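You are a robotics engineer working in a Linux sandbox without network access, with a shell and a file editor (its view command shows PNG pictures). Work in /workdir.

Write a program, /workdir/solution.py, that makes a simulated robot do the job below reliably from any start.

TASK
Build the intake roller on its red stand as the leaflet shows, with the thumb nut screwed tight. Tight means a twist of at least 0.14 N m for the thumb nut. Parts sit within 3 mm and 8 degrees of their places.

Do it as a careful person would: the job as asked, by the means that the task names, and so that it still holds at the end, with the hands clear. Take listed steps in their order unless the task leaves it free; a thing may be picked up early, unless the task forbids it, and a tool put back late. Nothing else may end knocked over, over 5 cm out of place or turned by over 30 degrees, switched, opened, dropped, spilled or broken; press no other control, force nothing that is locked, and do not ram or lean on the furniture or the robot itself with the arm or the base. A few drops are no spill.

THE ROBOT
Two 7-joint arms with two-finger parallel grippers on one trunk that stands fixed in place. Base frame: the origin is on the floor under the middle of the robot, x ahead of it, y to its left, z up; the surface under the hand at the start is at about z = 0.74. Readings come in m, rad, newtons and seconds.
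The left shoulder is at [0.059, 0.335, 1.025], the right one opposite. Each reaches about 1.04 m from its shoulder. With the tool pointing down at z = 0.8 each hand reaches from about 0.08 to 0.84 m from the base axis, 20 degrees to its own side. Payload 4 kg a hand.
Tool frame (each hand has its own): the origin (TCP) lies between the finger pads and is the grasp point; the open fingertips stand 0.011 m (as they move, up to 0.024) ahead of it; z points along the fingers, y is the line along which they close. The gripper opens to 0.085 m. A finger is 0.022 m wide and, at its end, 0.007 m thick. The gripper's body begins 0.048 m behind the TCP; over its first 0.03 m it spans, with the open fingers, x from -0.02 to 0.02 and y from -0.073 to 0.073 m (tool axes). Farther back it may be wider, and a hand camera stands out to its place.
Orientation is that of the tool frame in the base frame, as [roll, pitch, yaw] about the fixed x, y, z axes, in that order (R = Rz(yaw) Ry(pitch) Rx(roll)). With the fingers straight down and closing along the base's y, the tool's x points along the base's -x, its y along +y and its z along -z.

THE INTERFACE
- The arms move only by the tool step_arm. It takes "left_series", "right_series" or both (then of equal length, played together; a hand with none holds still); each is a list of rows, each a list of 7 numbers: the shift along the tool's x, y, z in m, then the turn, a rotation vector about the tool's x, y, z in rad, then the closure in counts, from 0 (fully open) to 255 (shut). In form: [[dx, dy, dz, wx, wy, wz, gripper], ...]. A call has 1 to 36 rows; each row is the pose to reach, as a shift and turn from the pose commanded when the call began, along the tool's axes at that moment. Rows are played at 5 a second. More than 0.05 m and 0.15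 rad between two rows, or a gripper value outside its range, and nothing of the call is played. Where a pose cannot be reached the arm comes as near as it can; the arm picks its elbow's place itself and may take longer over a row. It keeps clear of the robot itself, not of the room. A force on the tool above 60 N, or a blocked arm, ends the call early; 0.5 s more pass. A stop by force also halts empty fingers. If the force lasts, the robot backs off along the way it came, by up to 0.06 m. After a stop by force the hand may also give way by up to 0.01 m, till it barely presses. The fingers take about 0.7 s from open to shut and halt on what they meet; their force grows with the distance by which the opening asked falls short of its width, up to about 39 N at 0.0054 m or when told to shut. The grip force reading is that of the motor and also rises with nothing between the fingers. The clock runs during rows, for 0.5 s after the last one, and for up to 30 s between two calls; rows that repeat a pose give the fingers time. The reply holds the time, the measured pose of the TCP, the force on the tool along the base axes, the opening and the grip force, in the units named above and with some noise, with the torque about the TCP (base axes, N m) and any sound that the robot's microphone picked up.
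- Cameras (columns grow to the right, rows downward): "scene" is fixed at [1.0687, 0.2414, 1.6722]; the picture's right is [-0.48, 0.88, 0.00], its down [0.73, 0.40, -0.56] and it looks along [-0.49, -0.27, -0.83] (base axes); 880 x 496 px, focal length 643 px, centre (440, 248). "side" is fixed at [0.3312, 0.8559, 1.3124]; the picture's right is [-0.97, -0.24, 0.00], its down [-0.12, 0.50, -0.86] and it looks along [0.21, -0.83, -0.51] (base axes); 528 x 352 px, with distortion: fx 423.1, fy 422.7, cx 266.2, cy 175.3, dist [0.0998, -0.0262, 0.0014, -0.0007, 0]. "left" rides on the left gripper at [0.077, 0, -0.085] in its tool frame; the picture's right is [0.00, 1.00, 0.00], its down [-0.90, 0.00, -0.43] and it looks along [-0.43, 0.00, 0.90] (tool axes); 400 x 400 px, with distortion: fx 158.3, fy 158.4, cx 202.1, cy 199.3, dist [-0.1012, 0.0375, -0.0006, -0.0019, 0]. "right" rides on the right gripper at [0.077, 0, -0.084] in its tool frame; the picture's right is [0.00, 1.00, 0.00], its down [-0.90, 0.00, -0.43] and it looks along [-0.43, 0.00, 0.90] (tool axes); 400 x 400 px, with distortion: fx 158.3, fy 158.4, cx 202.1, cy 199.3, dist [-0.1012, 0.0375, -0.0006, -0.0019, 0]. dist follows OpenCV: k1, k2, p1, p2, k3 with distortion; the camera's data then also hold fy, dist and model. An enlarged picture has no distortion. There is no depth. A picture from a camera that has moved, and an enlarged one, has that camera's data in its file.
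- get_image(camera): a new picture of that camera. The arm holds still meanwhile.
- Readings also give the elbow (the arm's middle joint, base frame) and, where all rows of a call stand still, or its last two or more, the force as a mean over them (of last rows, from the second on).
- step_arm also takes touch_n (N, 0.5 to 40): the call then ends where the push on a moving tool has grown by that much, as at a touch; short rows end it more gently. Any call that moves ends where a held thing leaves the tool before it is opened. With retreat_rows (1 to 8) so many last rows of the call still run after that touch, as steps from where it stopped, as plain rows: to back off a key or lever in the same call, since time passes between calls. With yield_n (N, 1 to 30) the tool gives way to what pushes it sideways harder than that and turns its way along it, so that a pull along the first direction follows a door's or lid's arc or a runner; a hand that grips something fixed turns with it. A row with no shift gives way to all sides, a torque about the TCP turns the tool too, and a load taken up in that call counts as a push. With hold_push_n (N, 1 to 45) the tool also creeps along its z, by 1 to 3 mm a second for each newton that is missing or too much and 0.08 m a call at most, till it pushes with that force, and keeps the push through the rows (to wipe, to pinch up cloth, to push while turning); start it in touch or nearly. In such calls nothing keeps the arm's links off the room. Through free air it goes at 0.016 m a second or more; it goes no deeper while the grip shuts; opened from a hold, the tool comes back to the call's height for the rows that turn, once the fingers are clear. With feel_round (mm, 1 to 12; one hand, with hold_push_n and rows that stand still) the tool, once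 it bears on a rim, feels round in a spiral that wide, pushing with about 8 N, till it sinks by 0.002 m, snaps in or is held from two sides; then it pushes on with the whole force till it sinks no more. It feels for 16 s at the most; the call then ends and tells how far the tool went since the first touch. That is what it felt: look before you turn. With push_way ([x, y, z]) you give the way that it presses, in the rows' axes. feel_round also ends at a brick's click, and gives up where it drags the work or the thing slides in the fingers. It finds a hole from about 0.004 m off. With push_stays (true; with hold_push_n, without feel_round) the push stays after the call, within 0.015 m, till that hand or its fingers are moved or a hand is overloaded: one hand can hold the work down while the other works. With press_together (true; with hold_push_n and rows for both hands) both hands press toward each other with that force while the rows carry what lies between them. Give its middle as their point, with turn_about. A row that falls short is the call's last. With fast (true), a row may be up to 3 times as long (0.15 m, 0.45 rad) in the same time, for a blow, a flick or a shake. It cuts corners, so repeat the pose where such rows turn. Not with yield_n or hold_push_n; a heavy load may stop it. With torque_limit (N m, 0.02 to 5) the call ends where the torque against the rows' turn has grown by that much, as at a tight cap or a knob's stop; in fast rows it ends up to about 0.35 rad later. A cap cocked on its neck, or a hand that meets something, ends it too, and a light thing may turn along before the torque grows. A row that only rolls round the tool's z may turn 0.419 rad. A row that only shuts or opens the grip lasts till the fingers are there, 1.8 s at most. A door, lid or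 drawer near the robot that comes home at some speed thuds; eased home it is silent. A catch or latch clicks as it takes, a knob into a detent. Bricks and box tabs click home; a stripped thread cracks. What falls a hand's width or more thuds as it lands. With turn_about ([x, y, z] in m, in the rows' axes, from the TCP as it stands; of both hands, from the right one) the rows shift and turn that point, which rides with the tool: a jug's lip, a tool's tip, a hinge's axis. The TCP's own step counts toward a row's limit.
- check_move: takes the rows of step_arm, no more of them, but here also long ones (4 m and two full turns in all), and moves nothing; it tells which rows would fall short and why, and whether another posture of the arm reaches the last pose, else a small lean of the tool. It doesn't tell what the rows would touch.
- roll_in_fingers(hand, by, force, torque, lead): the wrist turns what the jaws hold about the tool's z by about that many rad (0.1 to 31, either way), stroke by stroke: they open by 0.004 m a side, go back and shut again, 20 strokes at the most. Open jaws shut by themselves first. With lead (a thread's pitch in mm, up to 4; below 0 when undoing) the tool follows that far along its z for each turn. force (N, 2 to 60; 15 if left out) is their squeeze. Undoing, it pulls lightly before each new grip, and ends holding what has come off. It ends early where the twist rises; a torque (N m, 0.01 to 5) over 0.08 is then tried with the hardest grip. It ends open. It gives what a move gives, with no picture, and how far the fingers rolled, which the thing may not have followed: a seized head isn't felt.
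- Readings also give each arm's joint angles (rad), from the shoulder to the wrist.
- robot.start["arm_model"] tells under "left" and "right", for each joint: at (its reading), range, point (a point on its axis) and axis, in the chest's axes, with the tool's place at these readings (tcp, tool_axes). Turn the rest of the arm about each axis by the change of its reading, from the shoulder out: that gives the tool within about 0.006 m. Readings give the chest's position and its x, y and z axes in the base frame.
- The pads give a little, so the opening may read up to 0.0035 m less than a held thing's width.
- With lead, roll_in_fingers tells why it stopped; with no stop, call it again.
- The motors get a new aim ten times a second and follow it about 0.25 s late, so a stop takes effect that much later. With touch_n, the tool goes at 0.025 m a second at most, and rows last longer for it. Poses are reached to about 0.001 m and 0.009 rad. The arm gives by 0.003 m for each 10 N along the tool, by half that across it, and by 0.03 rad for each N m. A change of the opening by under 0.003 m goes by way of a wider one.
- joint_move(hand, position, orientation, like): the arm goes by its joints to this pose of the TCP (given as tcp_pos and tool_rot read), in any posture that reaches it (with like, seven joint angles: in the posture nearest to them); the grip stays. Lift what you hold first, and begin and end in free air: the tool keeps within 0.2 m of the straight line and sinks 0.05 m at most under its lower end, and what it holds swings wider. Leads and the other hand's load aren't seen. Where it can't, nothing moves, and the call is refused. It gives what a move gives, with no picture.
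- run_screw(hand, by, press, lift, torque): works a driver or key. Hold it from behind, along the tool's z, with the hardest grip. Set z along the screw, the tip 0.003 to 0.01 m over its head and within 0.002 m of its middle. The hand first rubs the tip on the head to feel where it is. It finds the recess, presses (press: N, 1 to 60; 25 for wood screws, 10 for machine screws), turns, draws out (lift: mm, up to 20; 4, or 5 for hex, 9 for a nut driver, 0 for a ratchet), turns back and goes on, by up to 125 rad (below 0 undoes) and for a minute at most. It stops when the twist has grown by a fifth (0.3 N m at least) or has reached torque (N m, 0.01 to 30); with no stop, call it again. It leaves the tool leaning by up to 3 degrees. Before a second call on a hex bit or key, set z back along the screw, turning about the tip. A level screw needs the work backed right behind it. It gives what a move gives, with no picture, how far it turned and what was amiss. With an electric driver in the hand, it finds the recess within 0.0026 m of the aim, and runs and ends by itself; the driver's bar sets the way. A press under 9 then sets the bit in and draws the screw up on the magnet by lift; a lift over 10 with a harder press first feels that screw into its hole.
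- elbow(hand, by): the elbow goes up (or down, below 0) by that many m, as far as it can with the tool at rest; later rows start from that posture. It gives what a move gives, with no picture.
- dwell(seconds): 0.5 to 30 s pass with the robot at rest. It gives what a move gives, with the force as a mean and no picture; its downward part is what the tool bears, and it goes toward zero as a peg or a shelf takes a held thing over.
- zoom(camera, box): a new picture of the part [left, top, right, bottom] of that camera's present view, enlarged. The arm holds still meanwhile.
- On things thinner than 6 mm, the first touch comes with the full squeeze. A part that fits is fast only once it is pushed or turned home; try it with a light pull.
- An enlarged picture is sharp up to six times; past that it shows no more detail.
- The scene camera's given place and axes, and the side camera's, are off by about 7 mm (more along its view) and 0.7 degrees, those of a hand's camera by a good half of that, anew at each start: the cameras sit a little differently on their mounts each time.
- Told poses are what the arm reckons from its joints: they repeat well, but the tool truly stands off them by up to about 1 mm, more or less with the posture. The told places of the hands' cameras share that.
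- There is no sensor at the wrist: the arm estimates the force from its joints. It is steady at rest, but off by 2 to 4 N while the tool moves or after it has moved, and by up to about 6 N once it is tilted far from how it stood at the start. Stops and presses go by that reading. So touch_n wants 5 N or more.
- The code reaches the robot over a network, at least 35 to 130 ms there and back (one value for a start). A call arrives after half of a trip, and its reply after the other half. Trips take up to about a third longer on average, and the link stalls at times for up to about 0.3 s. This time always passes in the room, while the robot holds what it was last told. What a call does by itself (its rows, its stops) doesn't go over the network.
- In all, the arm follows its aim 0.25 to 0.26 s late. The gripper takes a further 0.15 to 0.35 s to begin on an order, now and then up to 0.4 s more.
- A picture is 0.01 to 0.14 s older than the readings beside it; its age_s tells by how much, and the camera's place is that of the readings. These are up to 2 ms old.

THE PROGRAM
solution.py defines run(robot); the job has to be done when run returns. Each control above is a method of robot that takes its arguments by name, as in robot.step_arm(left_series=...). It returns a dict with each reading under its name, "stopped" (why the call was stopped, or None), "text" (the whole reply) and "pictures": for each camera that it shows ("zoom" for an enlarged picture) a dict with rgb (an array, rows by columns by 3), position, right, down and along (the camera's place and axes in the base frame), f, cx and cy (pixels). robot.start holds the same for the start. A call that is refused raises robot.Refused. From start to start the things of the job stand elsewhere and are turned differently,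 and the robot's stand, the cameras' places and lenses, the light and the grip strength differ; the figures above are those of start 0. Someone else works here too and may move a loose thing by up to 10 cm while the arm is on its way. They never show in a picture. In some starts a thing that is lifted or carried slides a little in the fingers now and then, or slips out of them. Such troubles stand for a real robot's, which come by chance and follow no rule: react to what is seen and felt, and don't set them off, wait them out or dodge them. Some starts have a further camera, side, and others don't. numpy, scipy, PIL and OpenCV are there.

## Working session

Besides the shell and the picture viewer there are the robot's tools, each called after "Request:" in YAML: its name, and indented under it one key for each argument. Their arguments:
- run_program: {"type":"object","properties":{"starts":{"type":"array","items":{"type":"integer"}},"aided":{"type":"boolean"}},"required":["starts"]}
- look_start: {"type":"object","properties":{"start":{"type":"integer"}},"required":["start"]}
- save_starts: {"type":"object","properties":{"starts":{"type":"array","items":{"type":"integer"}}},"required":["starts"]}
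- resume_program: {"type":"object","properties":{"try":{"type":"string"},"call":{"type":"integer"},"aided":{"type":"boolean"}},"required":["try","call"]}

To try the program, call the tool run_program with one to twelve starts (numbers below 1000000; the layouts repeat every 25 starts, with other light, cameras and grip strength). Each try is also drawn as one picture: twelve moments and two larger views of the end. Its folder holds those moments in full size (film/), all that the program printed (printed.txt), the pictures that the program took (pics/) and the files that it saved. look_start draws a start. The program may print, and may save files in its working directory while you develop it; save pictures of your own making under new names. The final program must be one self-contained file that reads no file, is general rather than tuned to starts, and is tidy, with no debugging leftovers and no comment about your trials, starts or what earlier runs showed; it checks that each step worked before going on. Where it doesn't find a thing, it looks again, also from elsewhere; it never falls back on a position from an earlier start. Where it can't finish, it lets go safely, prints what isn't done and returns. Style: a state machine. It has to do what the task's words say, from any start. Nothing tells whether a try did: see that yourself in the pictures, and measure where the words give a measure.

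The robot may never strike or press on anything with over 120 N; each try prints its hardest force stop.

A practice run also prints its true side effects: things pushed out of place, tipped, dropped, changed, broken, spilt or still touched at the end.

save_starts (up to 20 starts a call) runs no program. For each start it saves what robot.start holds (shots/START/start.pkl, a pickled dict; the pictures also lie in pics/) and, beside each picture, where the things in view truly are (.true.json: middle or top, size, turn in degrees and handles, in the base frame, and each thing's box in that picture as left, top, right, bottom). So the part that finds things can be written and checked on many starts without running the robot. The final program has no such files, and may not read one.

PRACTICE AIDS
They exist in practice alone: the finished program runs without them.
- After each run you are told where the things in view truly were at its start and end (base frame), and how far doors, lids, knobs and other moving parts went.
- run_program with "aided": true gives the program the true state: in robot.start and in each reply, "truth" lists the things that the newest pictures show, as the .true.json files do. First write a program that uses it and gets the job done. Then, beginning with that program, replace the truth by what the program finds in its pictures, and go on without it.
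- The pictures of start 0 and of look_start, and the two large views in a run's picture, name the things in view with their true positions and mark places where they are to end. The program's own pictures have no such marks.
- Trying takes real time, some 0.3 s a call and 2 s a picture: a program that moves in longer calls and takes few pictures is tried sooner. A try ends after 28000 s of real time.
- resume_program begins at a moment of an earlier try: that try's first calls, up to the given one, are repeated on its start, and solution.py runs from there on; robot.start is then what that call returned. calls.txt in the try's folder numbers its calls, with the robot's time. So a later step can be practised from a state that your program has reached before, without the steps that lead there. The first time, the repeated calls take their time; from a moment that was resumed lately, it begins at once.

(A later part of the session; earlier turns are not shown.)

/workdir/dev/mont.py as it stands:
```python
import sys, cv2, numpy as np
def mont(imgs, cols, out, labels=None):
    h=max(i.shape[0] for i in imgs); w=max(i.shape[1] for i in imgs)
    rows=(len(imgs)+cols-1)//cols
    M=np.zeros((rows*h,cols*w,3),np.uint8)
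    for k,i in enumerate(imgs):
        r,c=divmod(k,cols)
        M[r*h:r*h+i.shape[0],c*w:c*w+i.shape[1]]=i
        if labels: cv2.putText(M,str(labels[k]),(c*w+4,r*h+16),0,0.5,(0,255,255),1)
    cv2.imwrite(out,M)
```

View /workdir/dev/m1.png

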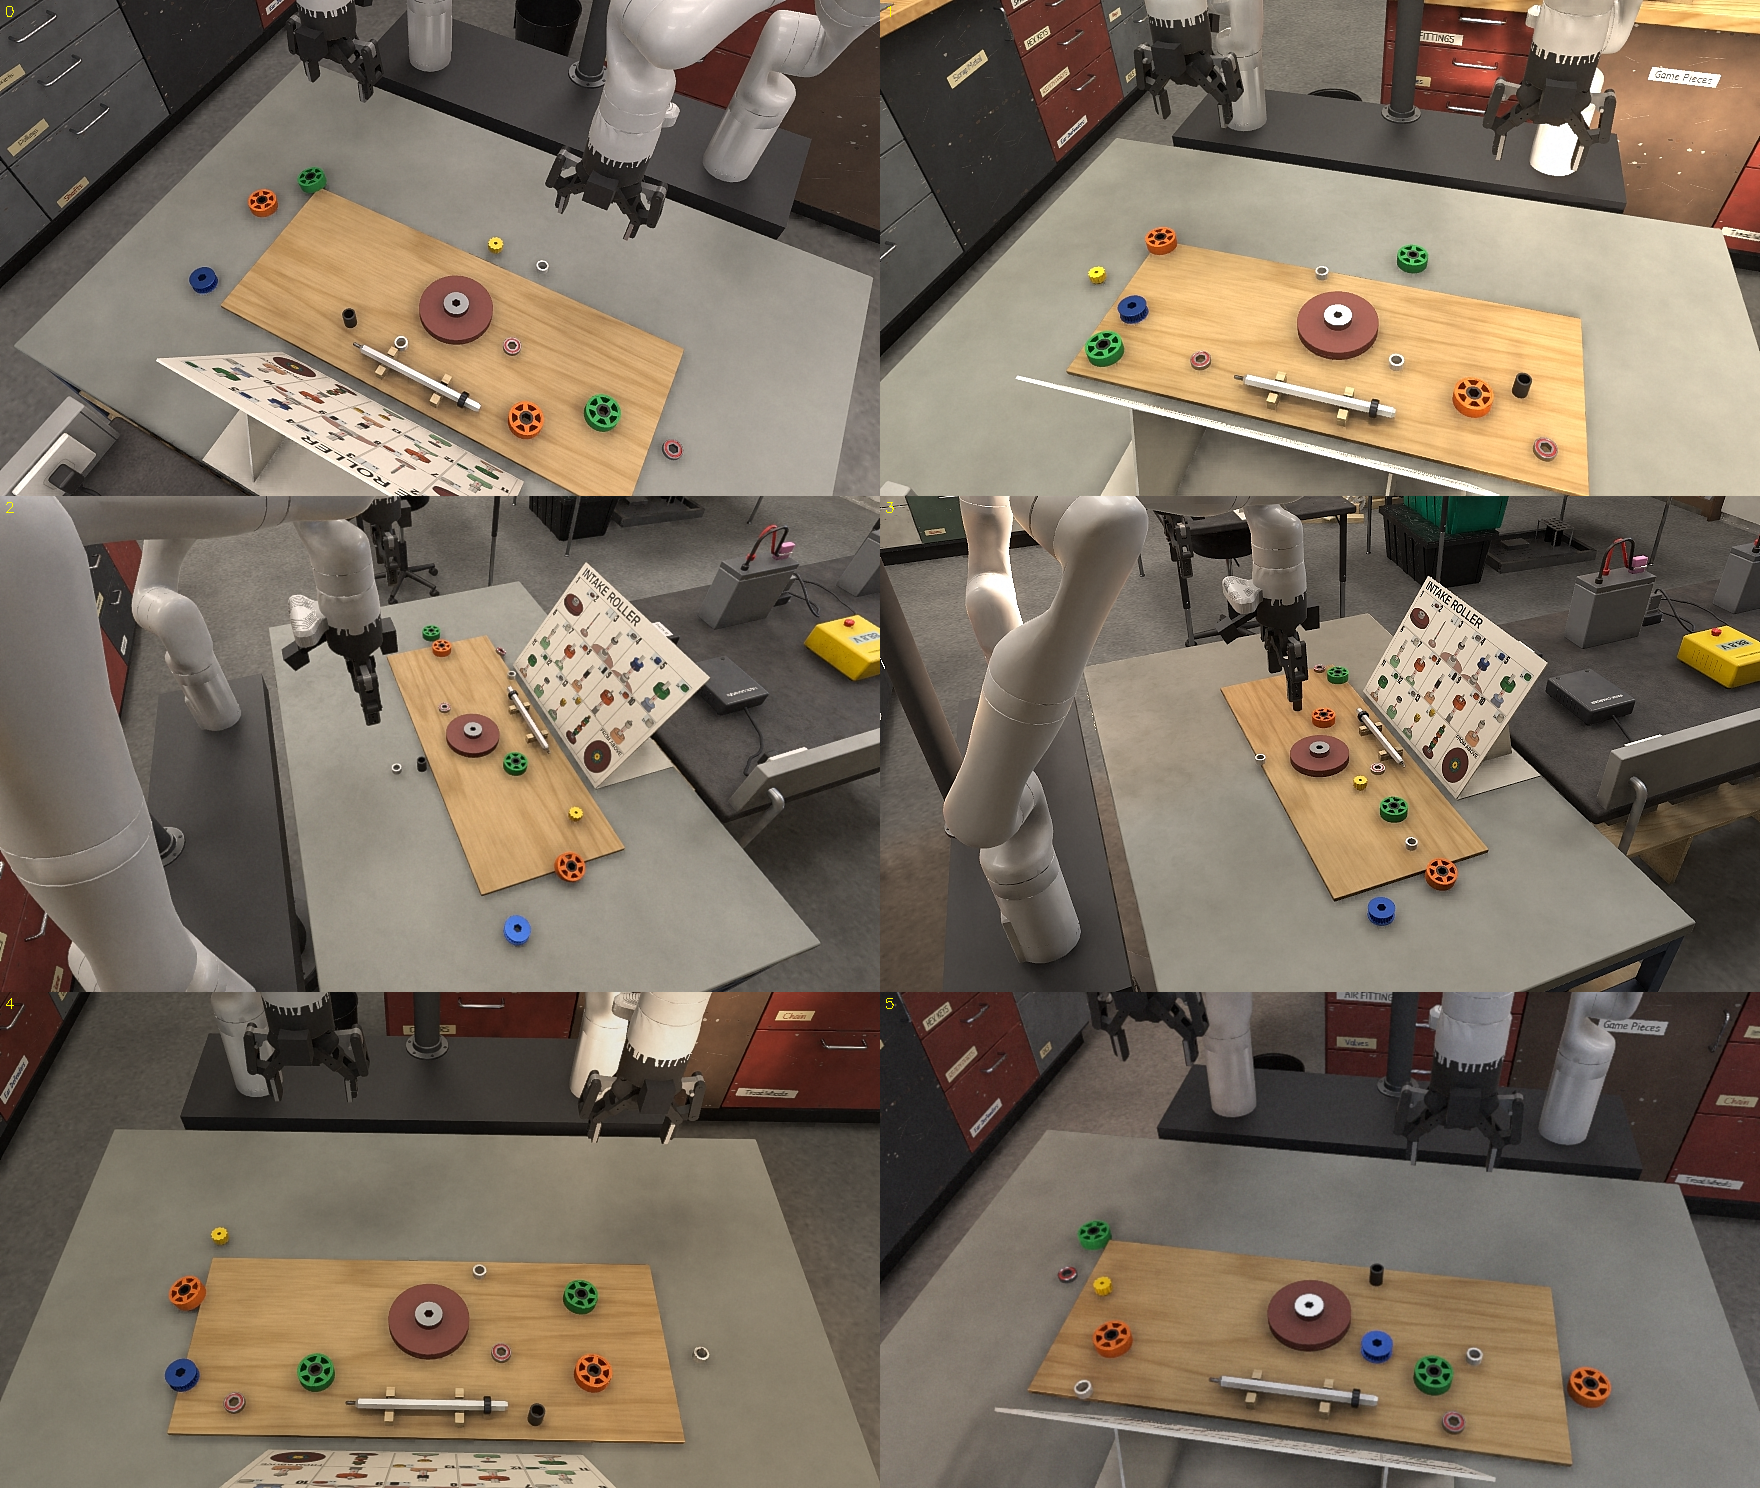

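```bash
cd /workdir; python3 - <<'E'
import json,os,pickle,numpy as np
for s in range(25):
    T={}
    for c in ['scene','left','right','side']:
        f=f'shots/{s}/pics/000_{c}.true.json'
        if os.path.exists(f):
            for t in json.load(open(f))['things']:
                T[(t['name'],tuple(t['centre']))]=t
    d=pickle.load(open(f'shots/{s}/start.pkl','rb'))
    print('start',s,'side' in d['pictures'],len(T),'scene',d['pictures']['scene']['position'],d['pictures']['scene']['f'],d['pictures']['scene']['rgb'].shape, 'dist' in d['pictures']['scene'],'L',d['left_tcp_pos'],'R',d['right_tcp_pos'],d['chest position'], d['pictures']['left']['f'],d['pictures']['left']['rgb'].shape)
    print('    ',' '.join(f"{T[k]['name'].split()[-1][:5]}{T[k]['centre']}{T[k]['yaw']:.0f}" for k in sorted(T) if k[0] in('roller stand','roller shaft','roller board')))
    print('    tilted',[(T[k]['name'],T[k]['centre'],T[k]['tilt']) for k in sorted(T) if T[k]['tilt']>0 and k[0]!='roller shaft'])
E
cat > solution.py <<'E'
def run(robot):
    r=robot.zoom(camera='scene',box=[500,50,720,300])
    print(r['text'])
    print({k:(v if k!='rgb' else v.shape) for k,v in r['pictures']['zoom'].items()})
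    r=robot.zoom(camera='left',box=[100,100,300,300])
    print({k:(v if k!='rgb' else v.shape) for k,v in r['pictures']['zoom'].items()})
    r=robot.zoom(camera='left',box=[100,170,170,240])
    print({k:(v if k!='rgb' else v.shape) for k,v in r['pictures']['zoom'].items()})
    r=robot.zoom(camera='left',box=[100,170,130,200])
    print({k:(v if k!='rgb' else v.shape) for k,v in r['pictures']['zoom'].items()})
    r=robot.zoom(camera='left',box=[0,0,400,400])
    print({k:(v if k!='rgb' else v.shape) for k,v in r['pictures']['zoom'].items()})
    r=robot.get_image(camera='left')
    print(r['text'])
    r=robot.step_arm(left_series=[[0,0,-0.02,0,0,0,0]])
    print(r['text'], r['pictures'].keys())
    print(dir(robot))
E
```

```text
start 0 True 15 scene [1.0687 0.2414 1.6722] 643.1 (496, 880, 3) False L [0.5139, 0.1764, 0.9989] R [0.4844, -0.2458, 1.0304] [0.0001, -0.0002, 1.0249] 158.3 (400, 400, 3)
     board[0.635, 0.02, 0.753]-90 shaft[0.74, 0.02, 0.767]0 stand[0.605, 0.02, 0.764]-90
    tilted [('roller wheel', [0.487, -0.347, 0.755], 13)]
start 1 True 14 scene [1.2007 0.1536 1.4592] 623.2 (496, 880, 3) False L [0.4835, 0.2472, 1.0161] R [0.4972, -0.2184, 1.0148] [-0.0001, 0.0, 1.0246] 158.3 (400, 400, 3)
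     board[0.635, 0.02, 0.753]-90 shaft[0.74, 0.02, 0.767]0 stand[0.605, 0.02, 0.764]-90
    tilted []
start 2 True 14 scene [ 0.3171 -0.5839  1.5551] 464.2 (496, 880, 3) False L [0.4918, 0.2985, 1.0606] R [0.3727, -0.0524, 1.0551] [-0.0001, -0.0001, 1.0248] 158.3 (400, 400, 3)
     board[0.635, 0.07, 0.753]-90 shaft[0.74, 0.07, 0.767]0 stand[0.605, 0.07, 0.764]-90
    tilted [('ball bearing', [0.787, 0.335, 0.751], 28), ('roller wheel', [0.658, -0.285, 0.758], 20)]
start 3 True 14 scene [ 0.2147 -1.1083  1.5924] 681.4 (496, 880, 3) False L [0.4236, 0.1788, 1.0982] R [0.4848, -0.2451, 1.0554] [0.0001, 0.0001, 1.0247] 158.3 (400, 400, 3)
     board[0.635, -0.08, 0.753]-90 shaft[0.74, -0.08, 0.767]0 stand[0.605, -0.08, 0.764]-90
    tilted [('roller wheel', [0.671, -0.454, 0.755], 11)]
start 4 True 14 scene [1.1025 0.0331 1.6318] 680.0 (496, 880, 3) False L [0.465, 0.2814, 1.0133] R [0.4415, -0.1292, 1.056] [0.0, 0.0001, 1.0248] 158.3 (400, 400, 3)
     board[0.635, 0.02, 0.753]-90 shaft[0.74, 0.02, 0.767]0 stand[0.605, 0.02, 0.764]-90
    tilted [('roller wheel', [0.562, -0.351, 0.755], 12)]
start 5 True 15 scene [1.2166 0.0399 1.5095] 672.4 (496, 880, 3) False L [0.536, 0.0898, 1.0047] R [0.4496, -0.3053, 1.0684] [-0.0001, -0.0001, 1.0249] 158.3 (400, 400, 3)
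     board[0.635, -0.08, 0.753]-90 shaft[0.74, -0.08, 0.767]0 stand[0.605, -0.08, 0.764]-90
    tilted []
start 6 True 14 scene [-0.0726 -1.0252  1.5998] 681.4 (496, 880, 3) False L [0.5153, 0.1723, 0.9926] R [0.4207, -0.1859, 1.0945] [-0.0, 0.0, 1.0249] 158.3 (400, 400, 3)
     board[0.635, -0.13, 0.753]-90 shaft[0.74, -0.13, 0.767]0 stand[0.605, -0.13, 0.764]-90
    tilted []
start 7 True 14 scene [0.9545 0.3288 1.6139] 520.1 (496, 880, 3) False L [0.4515, 0.0864, 1.0832] R [0.4547, -0.2978, 1.0244] [0.0, -0.0001, 1.0247] 158.3 (400, 400, 3)
     board[0.635, -0.08, 0.753]-90 shaft[0.74, -0.08, 0.767]0 stand[0.605, -0.08, 0.764]-90
    tilted [('roller wheel', [0.472, 0.013, 0.755], 12), ('roller wheel', [0.727, 0.273, 0.758], 21)]
start 8 True 13 scene [1.0281 0.3975 1.6342] 526.4 (496, 880, 3) False L [0.4551, 0.2978, 1.0823] R [0.4306, -0.1599, 1.0712] [-0.0001, 0.0001, 1.0248] 158.3 (400, 400, 3)
     shaft[0.79, 0.07, 0.767]0 stand[0.655, 0.07, 0.764]-90
    tilted [('ball bearing', [0.534, 0.063, 0.751], 28), ('roller wheel', [0.719, -0.295, 0.756], 14)]
start 9 True 14 scene [0.9265 0.5488 1.5905] 539.7 (496, 880, 3) False L [0.4561, 0.296, 1.0708] R [0.4476, -0.1035, 1.0729] [-0.0, -0.0001, 1.0249] 158.3 (400, 400, 3)
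     board[0.685, 0.02, 0.753]-90 shaft[0.79, 0.02, 0.767]0 stand[0.655, 0.02, 0.764]-90
    tilted []
start 10 True 14 scene [1.0765 0.2153 1.6101] 575.9 (496, 880, 3) False L [0.4722, 0.2694, 1.0823] R [0.4307, -0.1621, 1.079] [-0.0002, 0.0, 1.0249] 158.3 (400, 400, 3)
     board[0.635, 0.02, 0.753]-90 shaft[0.74, 0.02, 0.767]0 stand[0.605, 0.02, 0.764]-90
    tilted []
start 11 True 14 scene [ 1.0855 -0.0171  1.6316] 665.0 (496, 880, 3) False L [0.4825, 0.25, 0.995] R [0.4511, -0.0892, 1.0986] [-0.0, -0.0, 1.0248] 158.3 (400, 400, 3)
     board[0.635, 0.07, 0.753]-90 shaft[0.74, 0.07, 0.767]0 stand[0.605, 0.07, 0.764]-90
    tilted []
start 12 True 14 scene [0.189  0.8938 1.5603] 681.4 (496, 880, 3) False L [0.4376, 0.1416, 1.0698] R [0.4988, -0.2936, 0.9969] [0.0, -0.0, 1.0248] 158.3 (400, 400, 3)
     board[0.635, -0.08, 0.753]-90 shaft[0.74, -0.08, 0.767]0 stand[0.605, -0.08, 0.764]-90
    tilted [('short spacer', [0.648, 0.289, 0.75], 90)]
start 13 True 14 scene [1.1662 0.5649 1.3984] 585.1 (496, 880, 3) False L [0.4601, 0.2894, 1.0784] R [0.4265, -0.1729, 1.0688] [0.0, -0.0001, 1.0247] 158.3 (400, 400, 3)
     board[0.635, 0.02, 0.753]-90 shaft[0.74, 0.02, 0.767]0 stand[0.605, 0.02, 0.764]-90
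    tilted []
start 14 True 14 scene [1.1462 0.1216 1.5859] 559.6 (496, 880, 3) False L [0.4304, 0.1614, 1.098] R [0.4916, -0.2315, 1.0326] [-0.0001, 0.0, 1.0248] 158.3 (400, 400, 3)
     board[0.635, -0.03, 0.753]-90 shaft[0.74, -0.03, 0.767]0 stand[0.605, -0.03, 0.764]-90
    tilted [('long spacer', [0.808, 0.266, 0.751], 90)]
start 15 True 14 scene [ 0.1925 -0.7651  1.4552] 626.1 (496, 880, 3) False L [0.5104, 0.1867, 1.0393] R [0.4286, -0.1649, 1.0896] [0.0, -0.0, 1.0249] 158.3 (400, 400, 3)
     board[0.635, -0.03, 0.753]-90 shaft[0.74, -0.03, 0.767]0 stand[0.605, -0.03, 0.764]-90
    tilted [('short spacer', [0.469, 0.007, 0.751], 90), ('thumb nut', [0.469, -0.045, 0.752], 90)]
start 16 True 14 scene [ 1.3207 -0.016   1.8888] 681.4 (496, 880, 3) False L [0.4335, 0.1546, 1.0992] R [0.4905, -0.2341, 1.0286] [0.0, -0.0001, 1.0249] 158.3 (400, 400, 3)
     board[0.635, -0.03, 0.753]-90 shaft[0.74, -0.03, 0.767]0 stand[0.605, -0.03, 0.764]-90
    tilted [('ball bearing', [0.784, -0.301, 0.752], 36), ('roller wheel', [0.47, -0.07, 0.755], 12), ('roller wheel', [0.623, -0.398, 0.755], 13)]
start 17 True 15 scene [ 1.1033 -0.2653  1.5602] 562.3 (496, 880, 3) False L [0.5181, 0.1643, 1.002] R [0.4879, -0.2399, 1.0121] [0.0, -0.0, 1.0249] 158.3 (400, 400, 3)
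     board[0.635, -0.03, 0.753]-90 shaft[0.74, -0.03, 0.767]0 stand[0.605, -0.03, 0.764]-90
    tilted [('ball bearing', [0.485, -0.022, 0.751], 32)]
start 18 True 15 scene [ 1.0265 -0.5728  1.6247] 516.3 (496, 880, 3) False L [0.5158, 0.1716, 1.0076] R [0.5112, -0.1856, 1.0007] [-0.0001, 0.0003, 1.0248] 158.3 (400, 400, 3)
     board[0.635, -0.13, 0.753]-90 shaft[0.74, -0.13, 0.767]0 stand[0.605, -0.13, 0.764]-90
    tilted [('roller wheel', [0.661, -0.502, 0.755], 12), ('roller wheel', [0.79, 0.141, 0.757], 16)]
start 19 True 14 scene [ 0.2937 -0.7465  1.3877] 539.6 (496, 880, 3) False L [0.4817, 0.2514, 0.9915] R [0.4466, -0.1089, 1.0608] [0.0001, 0.0, 1.0247] 158.3 (400, 400, 3)
     board[0.635, 0.02, 0.753]-90 shaft[0.74, 0.02, 0.767]0 stand[0.605, 0.02, 0.764]-90
    tilted []
start 20 True 14 scene [0.2655 0.7779 1.4354] 649.7 (496, 880, 3) False L [0.4628, 0.2846, 1.0581] R [0.5118, -0.1837, 1.025] [0.0001, -0.0001, 1.0248] 158.3 (400, 400, 3)
     board[0.685, 0.07, 0.753]-90 shaft[0.79, 0.07, 0.767]0 stand[0.655, 0.07, 0.764]-90
    tilted [('short spacer', [0.674, -0.288, 0.751], 35), ('toothed pulley', [0.838, -0.185, 0.756], 20)]
start 21 True 14 scene [0.6872 0.4429 1.6492] 500.1 (496, 880, 3) False L [0.4272, 0.1702, 1.067] R [0.4216, -0.1835, 1.0659] [0.0, 0.0, 1.0247] 158.3 (400, 400, 3)
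     board[0.635, -0.08, 0.753]-90 shaft[0.74, -0.08, 0.767]0 stand[0.605, -0.08, 0.764]-90
    tilted [('roller wheel', [0.514, -0.447, 0.755], 13)]
start 22 True 14 scene [ 1.1493 -0.4082  1.4951] 585.7 (496, 880, 3) False L [0.4465, 0.1105, 1.0408] R [0.4982, -0.2184, 1.0144] [0.0, -0.0, 1.0248] 158.3 (400, 400, 3)
     board[0.635, -0.08, 0.753]-90 shaft[0.74, -0.08, 0.767]0 stand[0.605, -0.08, 0.764]-90
    tilted [('roller wheel', [0.471, -0.075, 0.755], 12), ('roller wheel', [0.686, -0.445, 0.756], 14)]
start 23 True 14 scene [0.3672 0.6174 1.3817] 547.1 (496, 880, 3) False L [0.455, 0.0664, 1.0767] R [0.5109, -0.3794, 1.0325] [-0.0, 0.0001, 1.0248] 158.3 (400, 400, 3)
     board[0.635, -0.13, 0.753]-90 shaft[0.74, -0.13, 0.767]0 stand[0.605, -0.13, 0.764]-90
    tilted []
start 24 True 15 scene [1.1327 0.2226 1.5298] 578.2 (496, 880, 3) False L [0.5187, 0.1612, 0.9906] R [0.5427, -0.3143, 0.991] [-0.0001, -0.0002, 1.0249] 158.3 (400, 400, 3)
     board[0.635, -0.08, 0.753]-90 shaft[0.74, -0.08, 0.767]0 stand[0.605, -0.08, 0.764]-90
    tilted [('toothed pulley', [0.47, -0.106, 0.754], 13)]
```

Request:
run_program:
  starts: [2]

```text
start 2: the program ran to its end; ended at 1 s after 7 calls; force stops 0; side effects: none; picture: runs/003_start2/film.png
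truly, at the start (base frame, m): roller shaft middle [0.74, 0.07, 0.767], turned 0.0 degrees; ball bearing middle [0.787, 0.335, 0.751], turned -25.0 degrees; toothed pulley middle [0.524, -0.355, 0.749], turned -4.0 degrees; roller wheel middle [0.634, 0.476, 0.75], turned 4.0 degrees; short spacer middle [0.419, 0.039, 0.746], turned -80.0 degrees; roller wheel middle [0.658, -0.285, 0.758], turned -129.0 degrees; long spacer middle [0.473, 0.028, 0.755], turned -140.0 degrees; roller wheel middle [0.637, 0.39, 0.759], turned 2.0 degrees; short spacer middle [0.772, 0.232, 0.755], turned -11.0 degrees; roller wheel middle [0.662, -0.037, 0.759], turned 160.0 degrees; ball bearing middle [0.574, 0.177, 0.753], turned -11.0 degrees; thumb nut middle [0.72, -0.191, 0.759], turned -16.0 degrees; roller stand middle [0.605, 0.07, 0.764], turned -90.0 degrees; roller board middle [0.635, 0.07, 0.753], turned -90.0 degrees
truly, at the end (base frame, m): roller shaft middle [0.74, 0.07, 0.767], turned 0.0 degrees; ball bearing middle [0.787, 0.335, 0.751], turned -25.0 degrees; toothed pulley middle [0.524, -0.355, 0.749], turned -4.0 degrees; roller wheel middle [0.634, 0.476, 0.75], turned 4.0 degrees; short spacer middle [0.419, 0.039, 0.746], turned -80.0 degrees; roller wheel middle [0.658, -0.285, 0.758], turned -129.0 degrees; long spacer middle [0.473, 0.028, 0.755], turned -140.0 degrees; roller wheel middle [0.637, 0.39, 0.759], turned 2.0 degrees; short spacer middle [0.772, 0.232, 0.755], turned -11.0 degrees; roller wheel middle [0.662, -0.037, 0.759], turned 160.0 degrees; ball bearing middle [0.574, 0.177, 0.753], turned -11.0 degrees; thumb nut middle [0.72, -0.191, 0.759], turned -16.0 degrees; roller stand middle [0.605, 0.07, 0.764], turned -90.0 degrees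; roller board middle [0.635, 0.07, 0.753], turned -90.0 degrees
.9527, -0.304 ,  0.    ]), 'down': array([-0.2267, -0.7104, -0.6662]), 'along': array([ 0.2026,  0.6347, -0.7457]), 'f': 921.1, 'cx': 102.7, 'cy': 392.8, 'age_s': 0.025, 'rgb': (496, 880, 3)}
{'position': array([0.4151, 0.2979, 1.1448]), 'right': array([ 1.2e-03,  1.0e+00, -5.0e-04]), 'down': array([ 0.902 , -0.001 ,  0.4317]), 'along': array([ 0.4317, -0.001 , -0.902 ]), 'f': 296.8, 'cx': 203.1, 'cy': 198.0, 'age_s': 0.034, 'rgb': (400, 400, 3)}
{'position': array([0.4151, 0.2979, 1.1448]), 'right': array([ 1.2e-03,  1.0e+00, -5.0e-04]), 'down': array([ 9.020e-01, -9.000e-04,  4.318e-01]), 'along': array([ 0.4318, -0.001 , -0.902 ]), 'f': 855.2, 'cx': 574.1, 'cy': 167.2, 'age_s': 0.04, 'rgb': (400, 400, 3)}
{'position': array([0.4151, 0.2979, 1.1448]), 'right': array([ 1.1e-03,  1.0e+00, -5.0e-04]), 'down': array([ 9.020e-01, -8.000e-04,  4.318e-01]), 'along': array([ 0.4318, -0.001 , -0.902 ]), 'f': 1940.2, 'cx': 1299.0, 'cy': 381.2, 'age_s': 0.024, 'rgb': (400, 400, 3)}
{'position': array([0.4151, 0.2979, 1.1448]), 'right': array([ 1.1e-03,  1.0e+00, -5.0e-04]), 'down': array([ 9.020e-01, -8.000e-04,  4.318e-01]), 'along': array([ 0.4318, -0.001 , -0.902 ]), 'f': 148.7, 'cx': 200.3, 'cy': 198.9, 'age_s': 0.02, 'rgb': (400, 400, 3)}
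taken
clock: 1.0
left_tcp_pos: [0.4921, 0.2991, 1.0812]
left_tool_rot: [-3.14, 0.002, 3.14]
left_ft_force: [-0.1, -0.6, -3.0]
left_torque: [0.08, -0.01, -0.14]
left_width: 0.0852
left_finger_force: 0.0
left_joint angles: [-0.668, 0.597, -1.339, 1.374, 0.579, 1.604, 2.543]
left_elbow: [0.2348, 0.482, 1.376]
right_tcp_pos: [0.3727, -0.0524, 1.0551]
right_tool_rot: [3.141, 0.0, -3.141]
right_ft_force: [-0.9, 0.8, 0.4]
right_torque: [-0.21, -0.15, 0.0]
right_width: 0.0852
right_finger_force: 0.0
right_joint angles: [0.6, 0.272, -0.162, 1.511, 0.045, 1.36, 2.374]
right_elbow: [0.156, -0.2711, 1.4299]
left joints allow a turn about the tool's z of: [0.873, -6.109]
chest position: [-0.0001, -0.0001, 1.0248]
chest axes: [[1.0, 0.0, 0.0], [0.0, 1.0, 0.0], [0.0, 0.0, 1.0]] dict_keys([])
['Refused', '__class__', '__delattr__', '__dict__', '__dir__', '__doc__', '__eq__', '__firstlineno__', '__format__', '__ge__', '__getattr__', '__getattribute__', '__getstate__', '__gt__', '__hash__', '__init__', '__init_subclass__', '__le__', '__lt__', '__module__', '__ne__', '__new__', '__reduce__', '__reduce_ex__', '__repr__', '__setattr__', '__sizeof__', '__static_attributes__', '__str__', '__subclasshook__', '__weakref__', '_answer', '_n', 'start']
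```

```bash
cd /workdir; ls -R runs | head -50; cat runs/003_start2/calls.txt; head -40 runs/003_start2/printed.txt
```

```text
runs:
003_start2

runs/003_start2:
calls.txt
film
film.png
pics
printed.txt
solution.py

runs/003_start2/film:
00_0s.png
01_0s.png
02_0s.png
03_0s.png
04_0s.png
05_0s.png
06_1s.png
07_1s.png
08_1s.png
09_1s.png
10_1s.png
11_1s.png

runs/003_start2/pics:
000_left.json
000_left.png
000_right.json
000_right.png
000_scene.json
000_scene.png
000_side.json
000_side.png
001_zoom.json
001_zoom.png
002_zoom.json
002_zoom.png
003_zoom.json
003_zoom.png
004_zoom.json
004_zoom.png
005_zoom.json
005_zoom.png
006_left.json
006_left.png
1 0.0 s zoom
2 0.1 s zoom
3 0.1 s zoom
4 0.2 s zoom
5 0.2 s zoom
6 0.3 s get_image
7 1.0 s step_arm
1.98 times; it has an f, cx and cy of its own
{'position': array([ 0.3171, -0.5839,  1.5551]), 'right': array([ 0.9527, -0.304 ,  0.    ]), 'down': array([-0.2267, -0.7104, -0.6662]), 'along': array([ 0.2026,  0.6347, -0.7457]), 'f': 921.1, 'cx': 102.7, 'cy': 392.8, 'age_s': 0.025, 'rgb': (496, 880, 3)}
{'position': array([0.4151, 0.2979, 1.1448]), 'right': array([ 1.2e-03,  1.0e+00, -5.0e-04]), 'down': array([ 0.902 , -0.001 ,  0.4317]), 'along': array([ 0.4317, -0.001 , -0.902 ]), 'f': 296.8, 'cx': 203.1, 'cy': 198.0, 'age_s': 0.034, 'rgb': (400, 400, 3)}
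{'position': array([0.4151, 0.2979, 1.1448]), 'right': array([ 1.2e-03,  1.0e+00, -5.0e-04]), 'down': array([ 9.020e-01, -9.000e-04,  4.318e-01]), 'along': array([ 0.4318, -0.001 , -0.902 ]), 'f': 855.2, 'cx': 574.1, 'cy': 167.2, 'age_s': 0.04, 'rgb': (400, 400, 3)}
{'position': array([0.4151, 0.2979, 1.1448]), 'right': array([ 1.1e-03,  1.0e+00, -5.0e-04]), 'down': array([ 9.020e-01, -8.000e-04,  4.318e-01]), 'along': array([ 0.4318, -0.001 , -0.902 ]), 'f': 1940.2, 'cx': 1299.0, 'cy': 381.2, 'age_s': 0.024, 'rgb': (400, 400, 3)}
{'position': array([0.4151, 0.2979, 1.1448]), 'right': array([ 1.1e-03,  1.0e+00, -5.0e-04]), 'down': array([ 9.020e-01, -8.000e-04,  4.318e-01]), 'along': array([ 0.4318, -0.001 , -0.902 ]), 'f': 148.7, 'cx': 200.3, 'cy': 198.9, 'age_s': 0.02, 'rgb': (400, 400, 3)}
taken
clock: 1.0
left_tcp_pos: [0.4921, 0.2991, 1.0812]
left_tool_rot: [-3.14, 0.002, 3.14]
left_ft_force: [-0.1, -0.6, -3.0]
left_torque: [0.08, -0.01, -0.14]
left_width: 0.0852
left_finger_force: 0.0
left_joint angles: [-0.668, 0.597, -1.339, 1.374, 0.579, 1.604, 2.543]
left_elbow: [0.2348, 0.482, 1.376]
right_tcp_pos: [0.3727, -0.0524, 1.0551]
right_tool_rot: [3.141, 0.0, -3.141]
right_ft_force: [-0.9, 0.8, 0.4]
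right_torque: [-0.21, -0.15, 0.0]
right_width: 0.0852
right_finger_force: 0.0
right_joint angles: [0.6, 0.272, -0.162, 1.511, 0.045, 1.36, 2.374]
right_elbow: [0.156, -0.2711, 1.4299]
left joints allow a turn about the tool's z of: [0.873, -6.109]
chest position: [-0.0001, -0.0001, 1.0248]
chest axes: [[1.0, 0.0, 0.0], [0.0, 1.0, 0.0], [0.0, 0.0, 1.0]] dict_keys([])
['Refused', '__class__', '__delattr__', '__dict__', '__dir__', '__doc__', '__eq__', '__firstlineno__', '__format__', '__ge__', '__getattr__', '__getattribute__', '__getstate__', '__gt__', '__hash__', '__init__', '__init_subclass__', '__le__', '__lt__', '__module__', '__ne__', '__new__', '__reduce__', '__reduce_ex__', '__repr__', '__setattr__', '__sizeof__', '__static_attributes__', '__str__', '__subclasshook__', '__weakref__', '_answer', '_n', 'start']
```

```bash
cd /workdir; cat > dev/lib0.py <<'E'
import numpy as np, cv2
from scipy.spatial.transform import Rotation as Rot
DOWN=np.array([[-1.,0,0],[0,1,0],[0,0,-1]])
def Rz(a): return Rot.from_rotvec([0,0,a]).as_matrix()
def Ry(a): return Rot.from_rotvec([0,a,0]).as_matrix()
def Rx(a): return Rot.from_rotvec([a,0,0]).as_matrix()
class Arm:
    def __init__(s,robot,side):
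        s.robot=robot; s.side=side; s.g=0
        s.r=robot.start
        s.p=np.array(s.r[side+'_tcp_pos']); s.R=Rot.from_euler('xyz',s.r[side+'_tool_rot']).as_matrix()
    def meas(s):
        return np.array(s.r[s.side+'_tcp_pos']),Rot.from_euler('xyz',s.r[s.side+'_tool_rot']).as_matrix()
    def rows(s,p,R,g,step=0.04,astep=0.13,hold=0):
        d=s.R.T@(np.array(p)-s.p); w=Rot.from_matrix(s.R.T@R).as_rotvec()
        n=max(1,int(np.ceil(max(np.linalg.norm(d)/step,np.linalg.norm(w)/astep))))
        return [[*(d*k/n),*(w*k/n),g] for k in list(range(1,n+1))+[n]*hold]
    def go(s,p,R=None,g=None,step=0.04,astep=0.13,hold=0,**kw):
        if R is None: R=s.R
        if g is None: g=s.g
        rows=[[float(x) for x in r] for r in s.rows(p,R,g,step,astep,hold)]
        s.r=s.robot.step_arm(**{s.side+'_series':rows},**kw)
        s.g=g
        if s.r['stopped']:
            s.p,s.R=s.meas()
        else: s.p=np.array(p,float); s.R=R
        return s.r
def project(pic,P):
    d=np.array(P)-pic['position']
    x,y,z=d@pic['right'],d@pic['down'],d@pic['along']
    x/=z;y/=z
    if 'dist' in pic:
        k1,k2,p1,p2,k3=pic['dist']; r2=x*x+y*y; k=1+k1*r2+k2*r2*r2+k3*r2**3
        x,y=x*k+2*p1*x*y+p2*(r2+2*x*x),y*k+p1*(r2+2*y*y)+2*p2*x*y
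    return np.array([pic['cx']+pic['f']*x,pic['cy']+pic.get('fy',pic['f'])*y])
def zoom_at(robot,cam,pic,P,half):
    u,v=project(pic,P)
    h=pic['f']*half/((np.array(P)-pic['position'])@pic['along'])
    return robot.zoom(camera=cam,box=[int(u-h),int(v-h),int(u+h),int(v+h)])['pictures']['zoom']
E
cat dev/lib0.py > solution.py; cat >> solution.py <<'E'
def run(robot):
    L=Arm(robot,'left'); 
    y0=0.07
    Rr=Arm(robot,'right'); Rr.go([0.4,-0.3,1.05])
    r=L.go([0.70,y0,1.12],Ry(-np.radians(50))@DOWN); print(r['text'])
    pic=robot.get_image(camera='left')['pictures']['left']
    zoom_at(robot,'left',pic,[0.895,y0,0.873],0.22)
    up=np.array([0.193,0,0.265]); up/=np.linalg.norm(up)
    for a in [0.1,0,-0.1]:
        for b in [0.15,0.05,-0.05,-0.15]:
            zoom_at(robot,'left',pic,np.array([0.895,y0+b,0.873])+a*up,0.06)
E
```

```text
(no output)
```

Request:
run_program:
  starts: [2]

```text
start 2: the program ran to its end; ended at 5 s after 16 calls; force stops 0; side effects: none; picture: runs/004_start2/film.png
truly, at the start (base frame, m): roller shaft middle [0.74, 0.07, 0.767], turned 0.0 degrees; ball bearing middle [0.787, 0.335, 0.751], turned -25.0 degrees; toothed pulley middle [0.524, -0.355, 0.749], turned -4.0 degrees; roller wheel middle [0.634, 0.476, 0.75], turned 4.0 degrees; short spacer middle [0.419, 0.039, 0.746], turned -80.0 degrees; roller wheel middle [0.658, -0.285, 0.758], turned -129.0 degrees; long spacer middle [0.473, 0.028, 0.755], turned -140.0 degrees; roller wheel middle [0.637, 0.39, 0.759], turned 2.0 degrees; short spacer middle [0.772, 0.232, 0.755], turned -11.0 degrees; roller wheel middle [0.662, -0.037, 0.759], turned 160.0 degrees; ball bearing middle [0.574, 0.177, 0.753], turned -11.0 degrees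; thumb nut middle [0.72, -0.191, 0.759], turned -16.0 degrees; roller stand middle [0.605, 0.07, 0.764], turned -90.0 degrees; roller board middle [0.635, 0.07, 0.753], turned -90.0 degrees
truly, at the end (base frame, m): roller shaft middle [0.74, 0.07, 0.767], turned 0.0 degrees; ball bearing middle [0.787, 0.335, 0.751], turned -25.0 degrees; toothed pulley middle [0.524, -0.355, 0.749], turned -4.0 degrees; roller wheel middle [0.634, 0.476, 0.75], turned 4.0 degrees; short spacer middle [0.419, 0.039, 0.746], turned -80.0 degrees; roller wheel middle [0.658, -0.285, 0.758], turned -129.0 degrees; long spacer middle [0.473, 0.028, 0.755], turned -140.0 degrees; roller wheel middle [0.637, 0.39, 0.759], turned 2.0 degrees; short spacer middle [0.772, 0.232, 0.755], turned -11.0 degrees; roller wheel middle [0.662, -0.037, 0.759], turned 160.0 degrees; ball bearing middle [0.574, 0.177, 0.753], turned -11.0 degrees; thumb nut middle [0.72, -0.191, 0.759], turned -16.0 degrees; leaflet middle [0.895, 0.07, 0.873], turned -90.0 degrees; roller stand middle [0.605, 0.07, 0.764], turned -90.0 degrees; roller board middle [0.635, 0.07, 0.753], turned -90.0 degrees
clock: 4.2
left_tcp_pos: [0.7001, 0.0702, 1.1205]
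left_tool_rot: [3.142, 0.869, 3.14]
left_ft_force: [-0.4, 0.9, -3.4]
left_torque: [-0.22, -0.26, -0.23]
left_width: 0.0852
left_finger_force: 0.1
left_joint angles: [0.03, 0.607, -0.951, 1.388, 1.339, 1.009, 1.834]
left_elbow: [0.2959, 0.3309, 1.373]
right_tcp_pos: [0.3995, -0.2999, 1.0501]
right_tool_rot: [3.141, 0.0, -3.141]
right_ft_force: [-1.4, -0.6, -0.1]
right_torque: [0.09, -0.19, -0.08]
right_width: 0.0852
right_finger_force: 0.2
right_joint angles: [0.122, 0.089, 0.042, 1.754, -0.003, 1.299, 3.061]
right_elbow: [0.0979, -0.331, 1.444]
left joints allow a turn about the tool's z of: [1.222, -5.061]
chest position: [-0.0001, -0.0001, 1.0248]
chest axes: [[1.0, -0.0001, 0.0], [0.0001, 1.0, 0.0], [0.0, 0.0, 1.0]]
```

```bash
cd /workdir; ls runs/004_start2/pics | tr '\n' ' '; python3 - <<'E'
import sys,glob; sys.path.insert(0,'dev')
from mont import *
fs=sorted(glob.glob('runs/004_start2/pics/*zoom.png'))
mont([cv2.imread(f) for f in fs[1:]],4,'dev/m1.png')
mont([cv2.resize(cv2.imread(f),None,fx=2,fy=2) for f in [glob.glob('runs/004_start2/pics/*left.png')[-1],fs[0]]],2,'dev/m2.png')
E
```

```text
000_left.json 000_left.png 000_right.json 000_right.png 000_scene.json 000_scene.png 000_side.json 000_side.png 003_left.json 003_left.png 004_zoom.json 004_zoom.png 005_zoom.json 005_zoom.png 006_zoom.json 006_zoom.png 007_zoom.json 007_zoom.png 008_zoom.json 008_zoom.png 009_zoom.json 009_zoom.png 010_zoom.json 010_zoom.png 011_zoom.json 011_zoom.png 012_zoom.json 012_zoom.png 013_zoom.json 013_zoom.png 014_zoom.json 014_zoom.png 015_zoom.json 015_zoom.png 016_zoom.json 016_zoom.png 
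```

View /workdir/dev/m1.png

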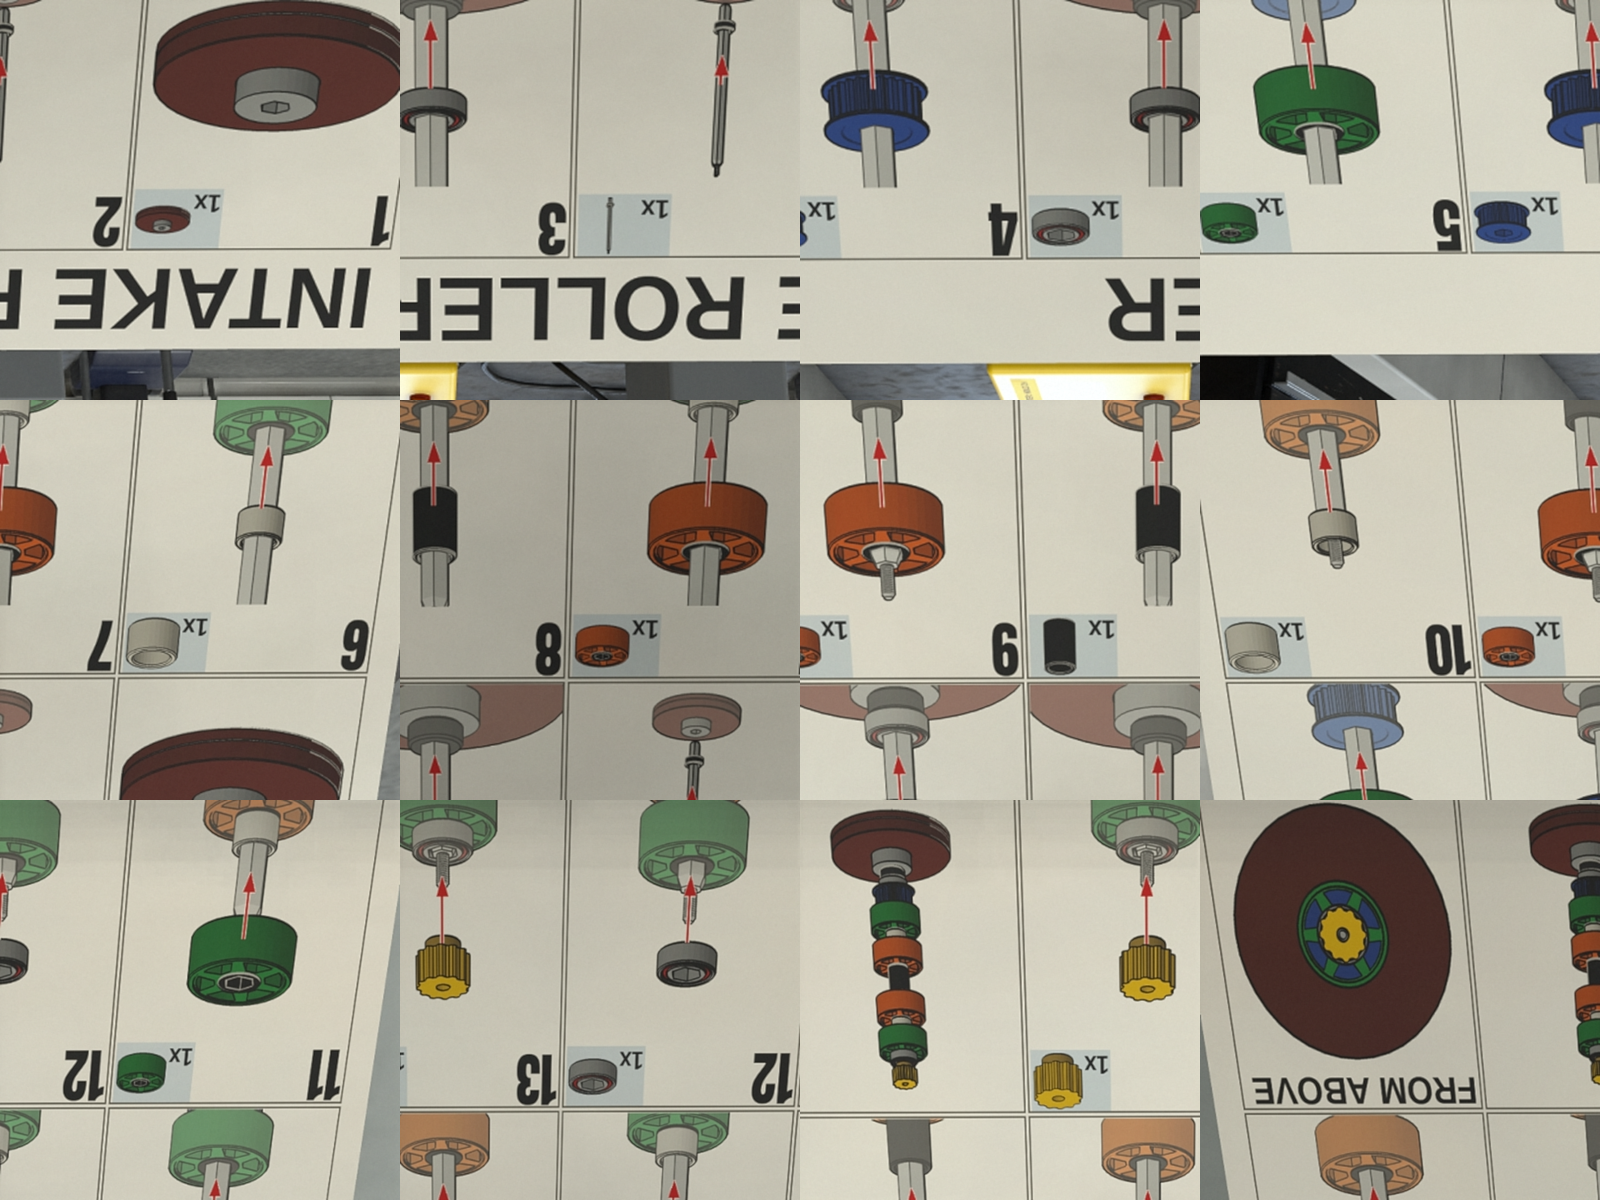

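View /workdir/dev/m2.png

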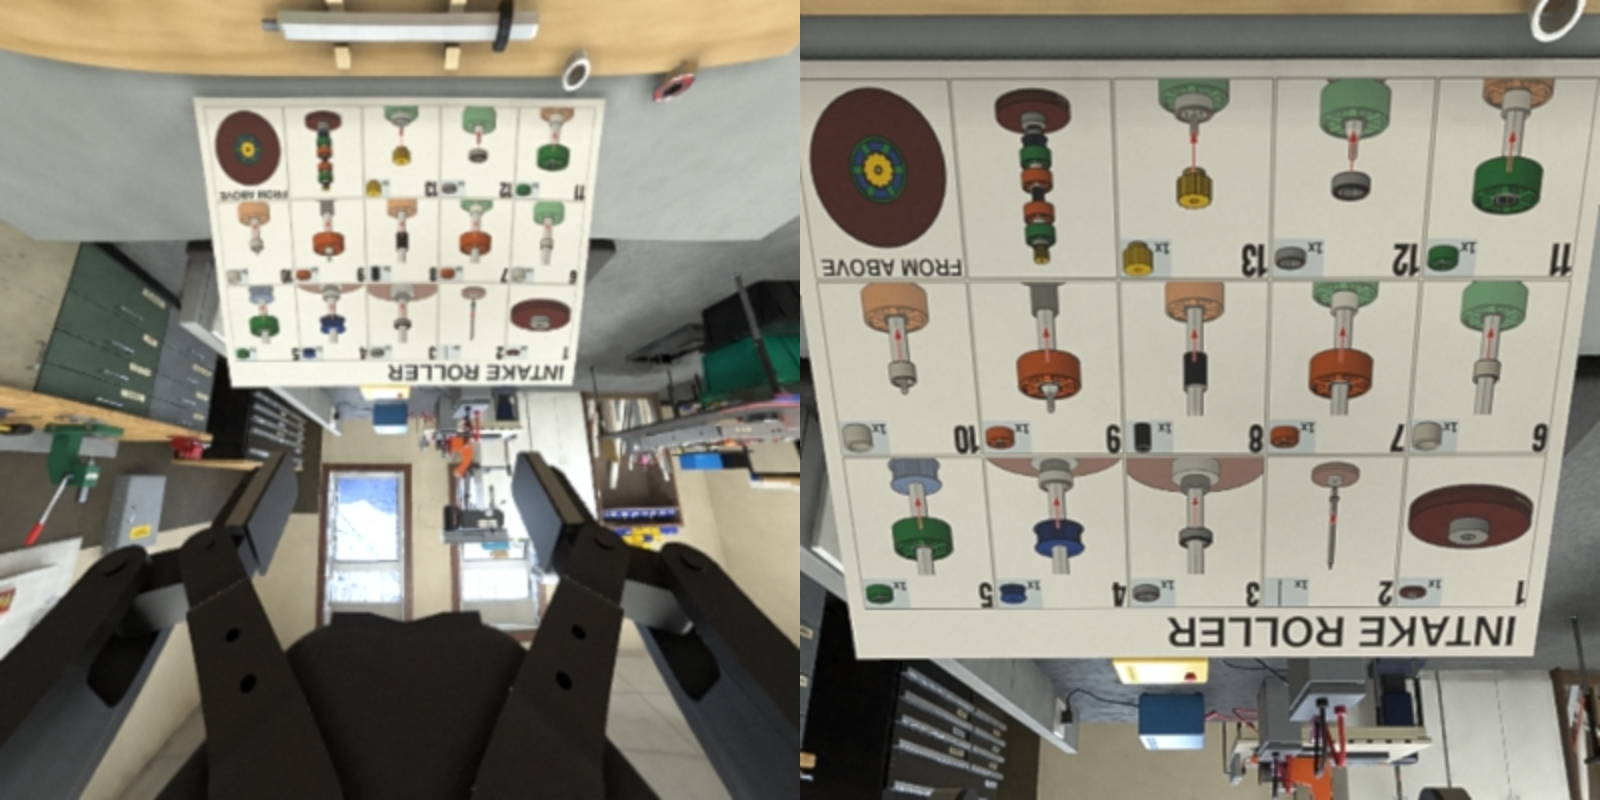

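```bash
cd /workdir; cat dev/lib0.py > solution.py; cat >> solution.py <<'E'
def run(robot):
    A={'left':Arm(robot,'left'),'right':Arm(robot,'right')}
    print(robot.start['truth'])
    todo=[('right',[0.717,-0.151,0.753],0.022),('right',[0.737,-0.29,0.759],0.033),('right',[0.657,-0.288,0.758],0.03),('right',[0.6,-0.384,0.75],0.02),('right',[0.74,-0.07,0.767],0.03),
      ('left',[0.651,0.285,0.764],0.022),('left',[0.683,0.224,0.759],0.033),('left',[0.65,0.116,0.755],0.02),('left',[0.605,0.02,0.779],0.025),('left',[0.74,0.105,0.767],0.03),('left',[0.74,0.055,0.767],0.03)]
    for side,P,h in todo:
        a=A[side]; P=np.array(P)
        if side=='left' and A['right'].p[1]>-0.3: A['right'].go([0.45,-0.35,1.0])
        for off in ([0.05,0,0.06],[0,0,0.045]):
            if P[0]>0.7 and off[0]>0: off=[0.02,0,0.07]
            a.go([a.p[0],a.p[1],max(a.p[2],0.85)])
            a.go(P+off,DOWN)
            p,R=a.meas()
            pic=dict(robot.start['pictures'][side])
            p0=np.array(robot.start[side+'_tcp_pos']); R0=Rot.from_euler('xyz',robot.start[side+'_tool_rot']).as_matrix()
            pic['position']=p+R@R0.T@(pic['position']-p0)
            for k in ('right','down','along'): pic[k]=R@R0.T@pic[k]
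            zoom_at(robot,side,pic,P,h)
E
```

```text
(no output)
```

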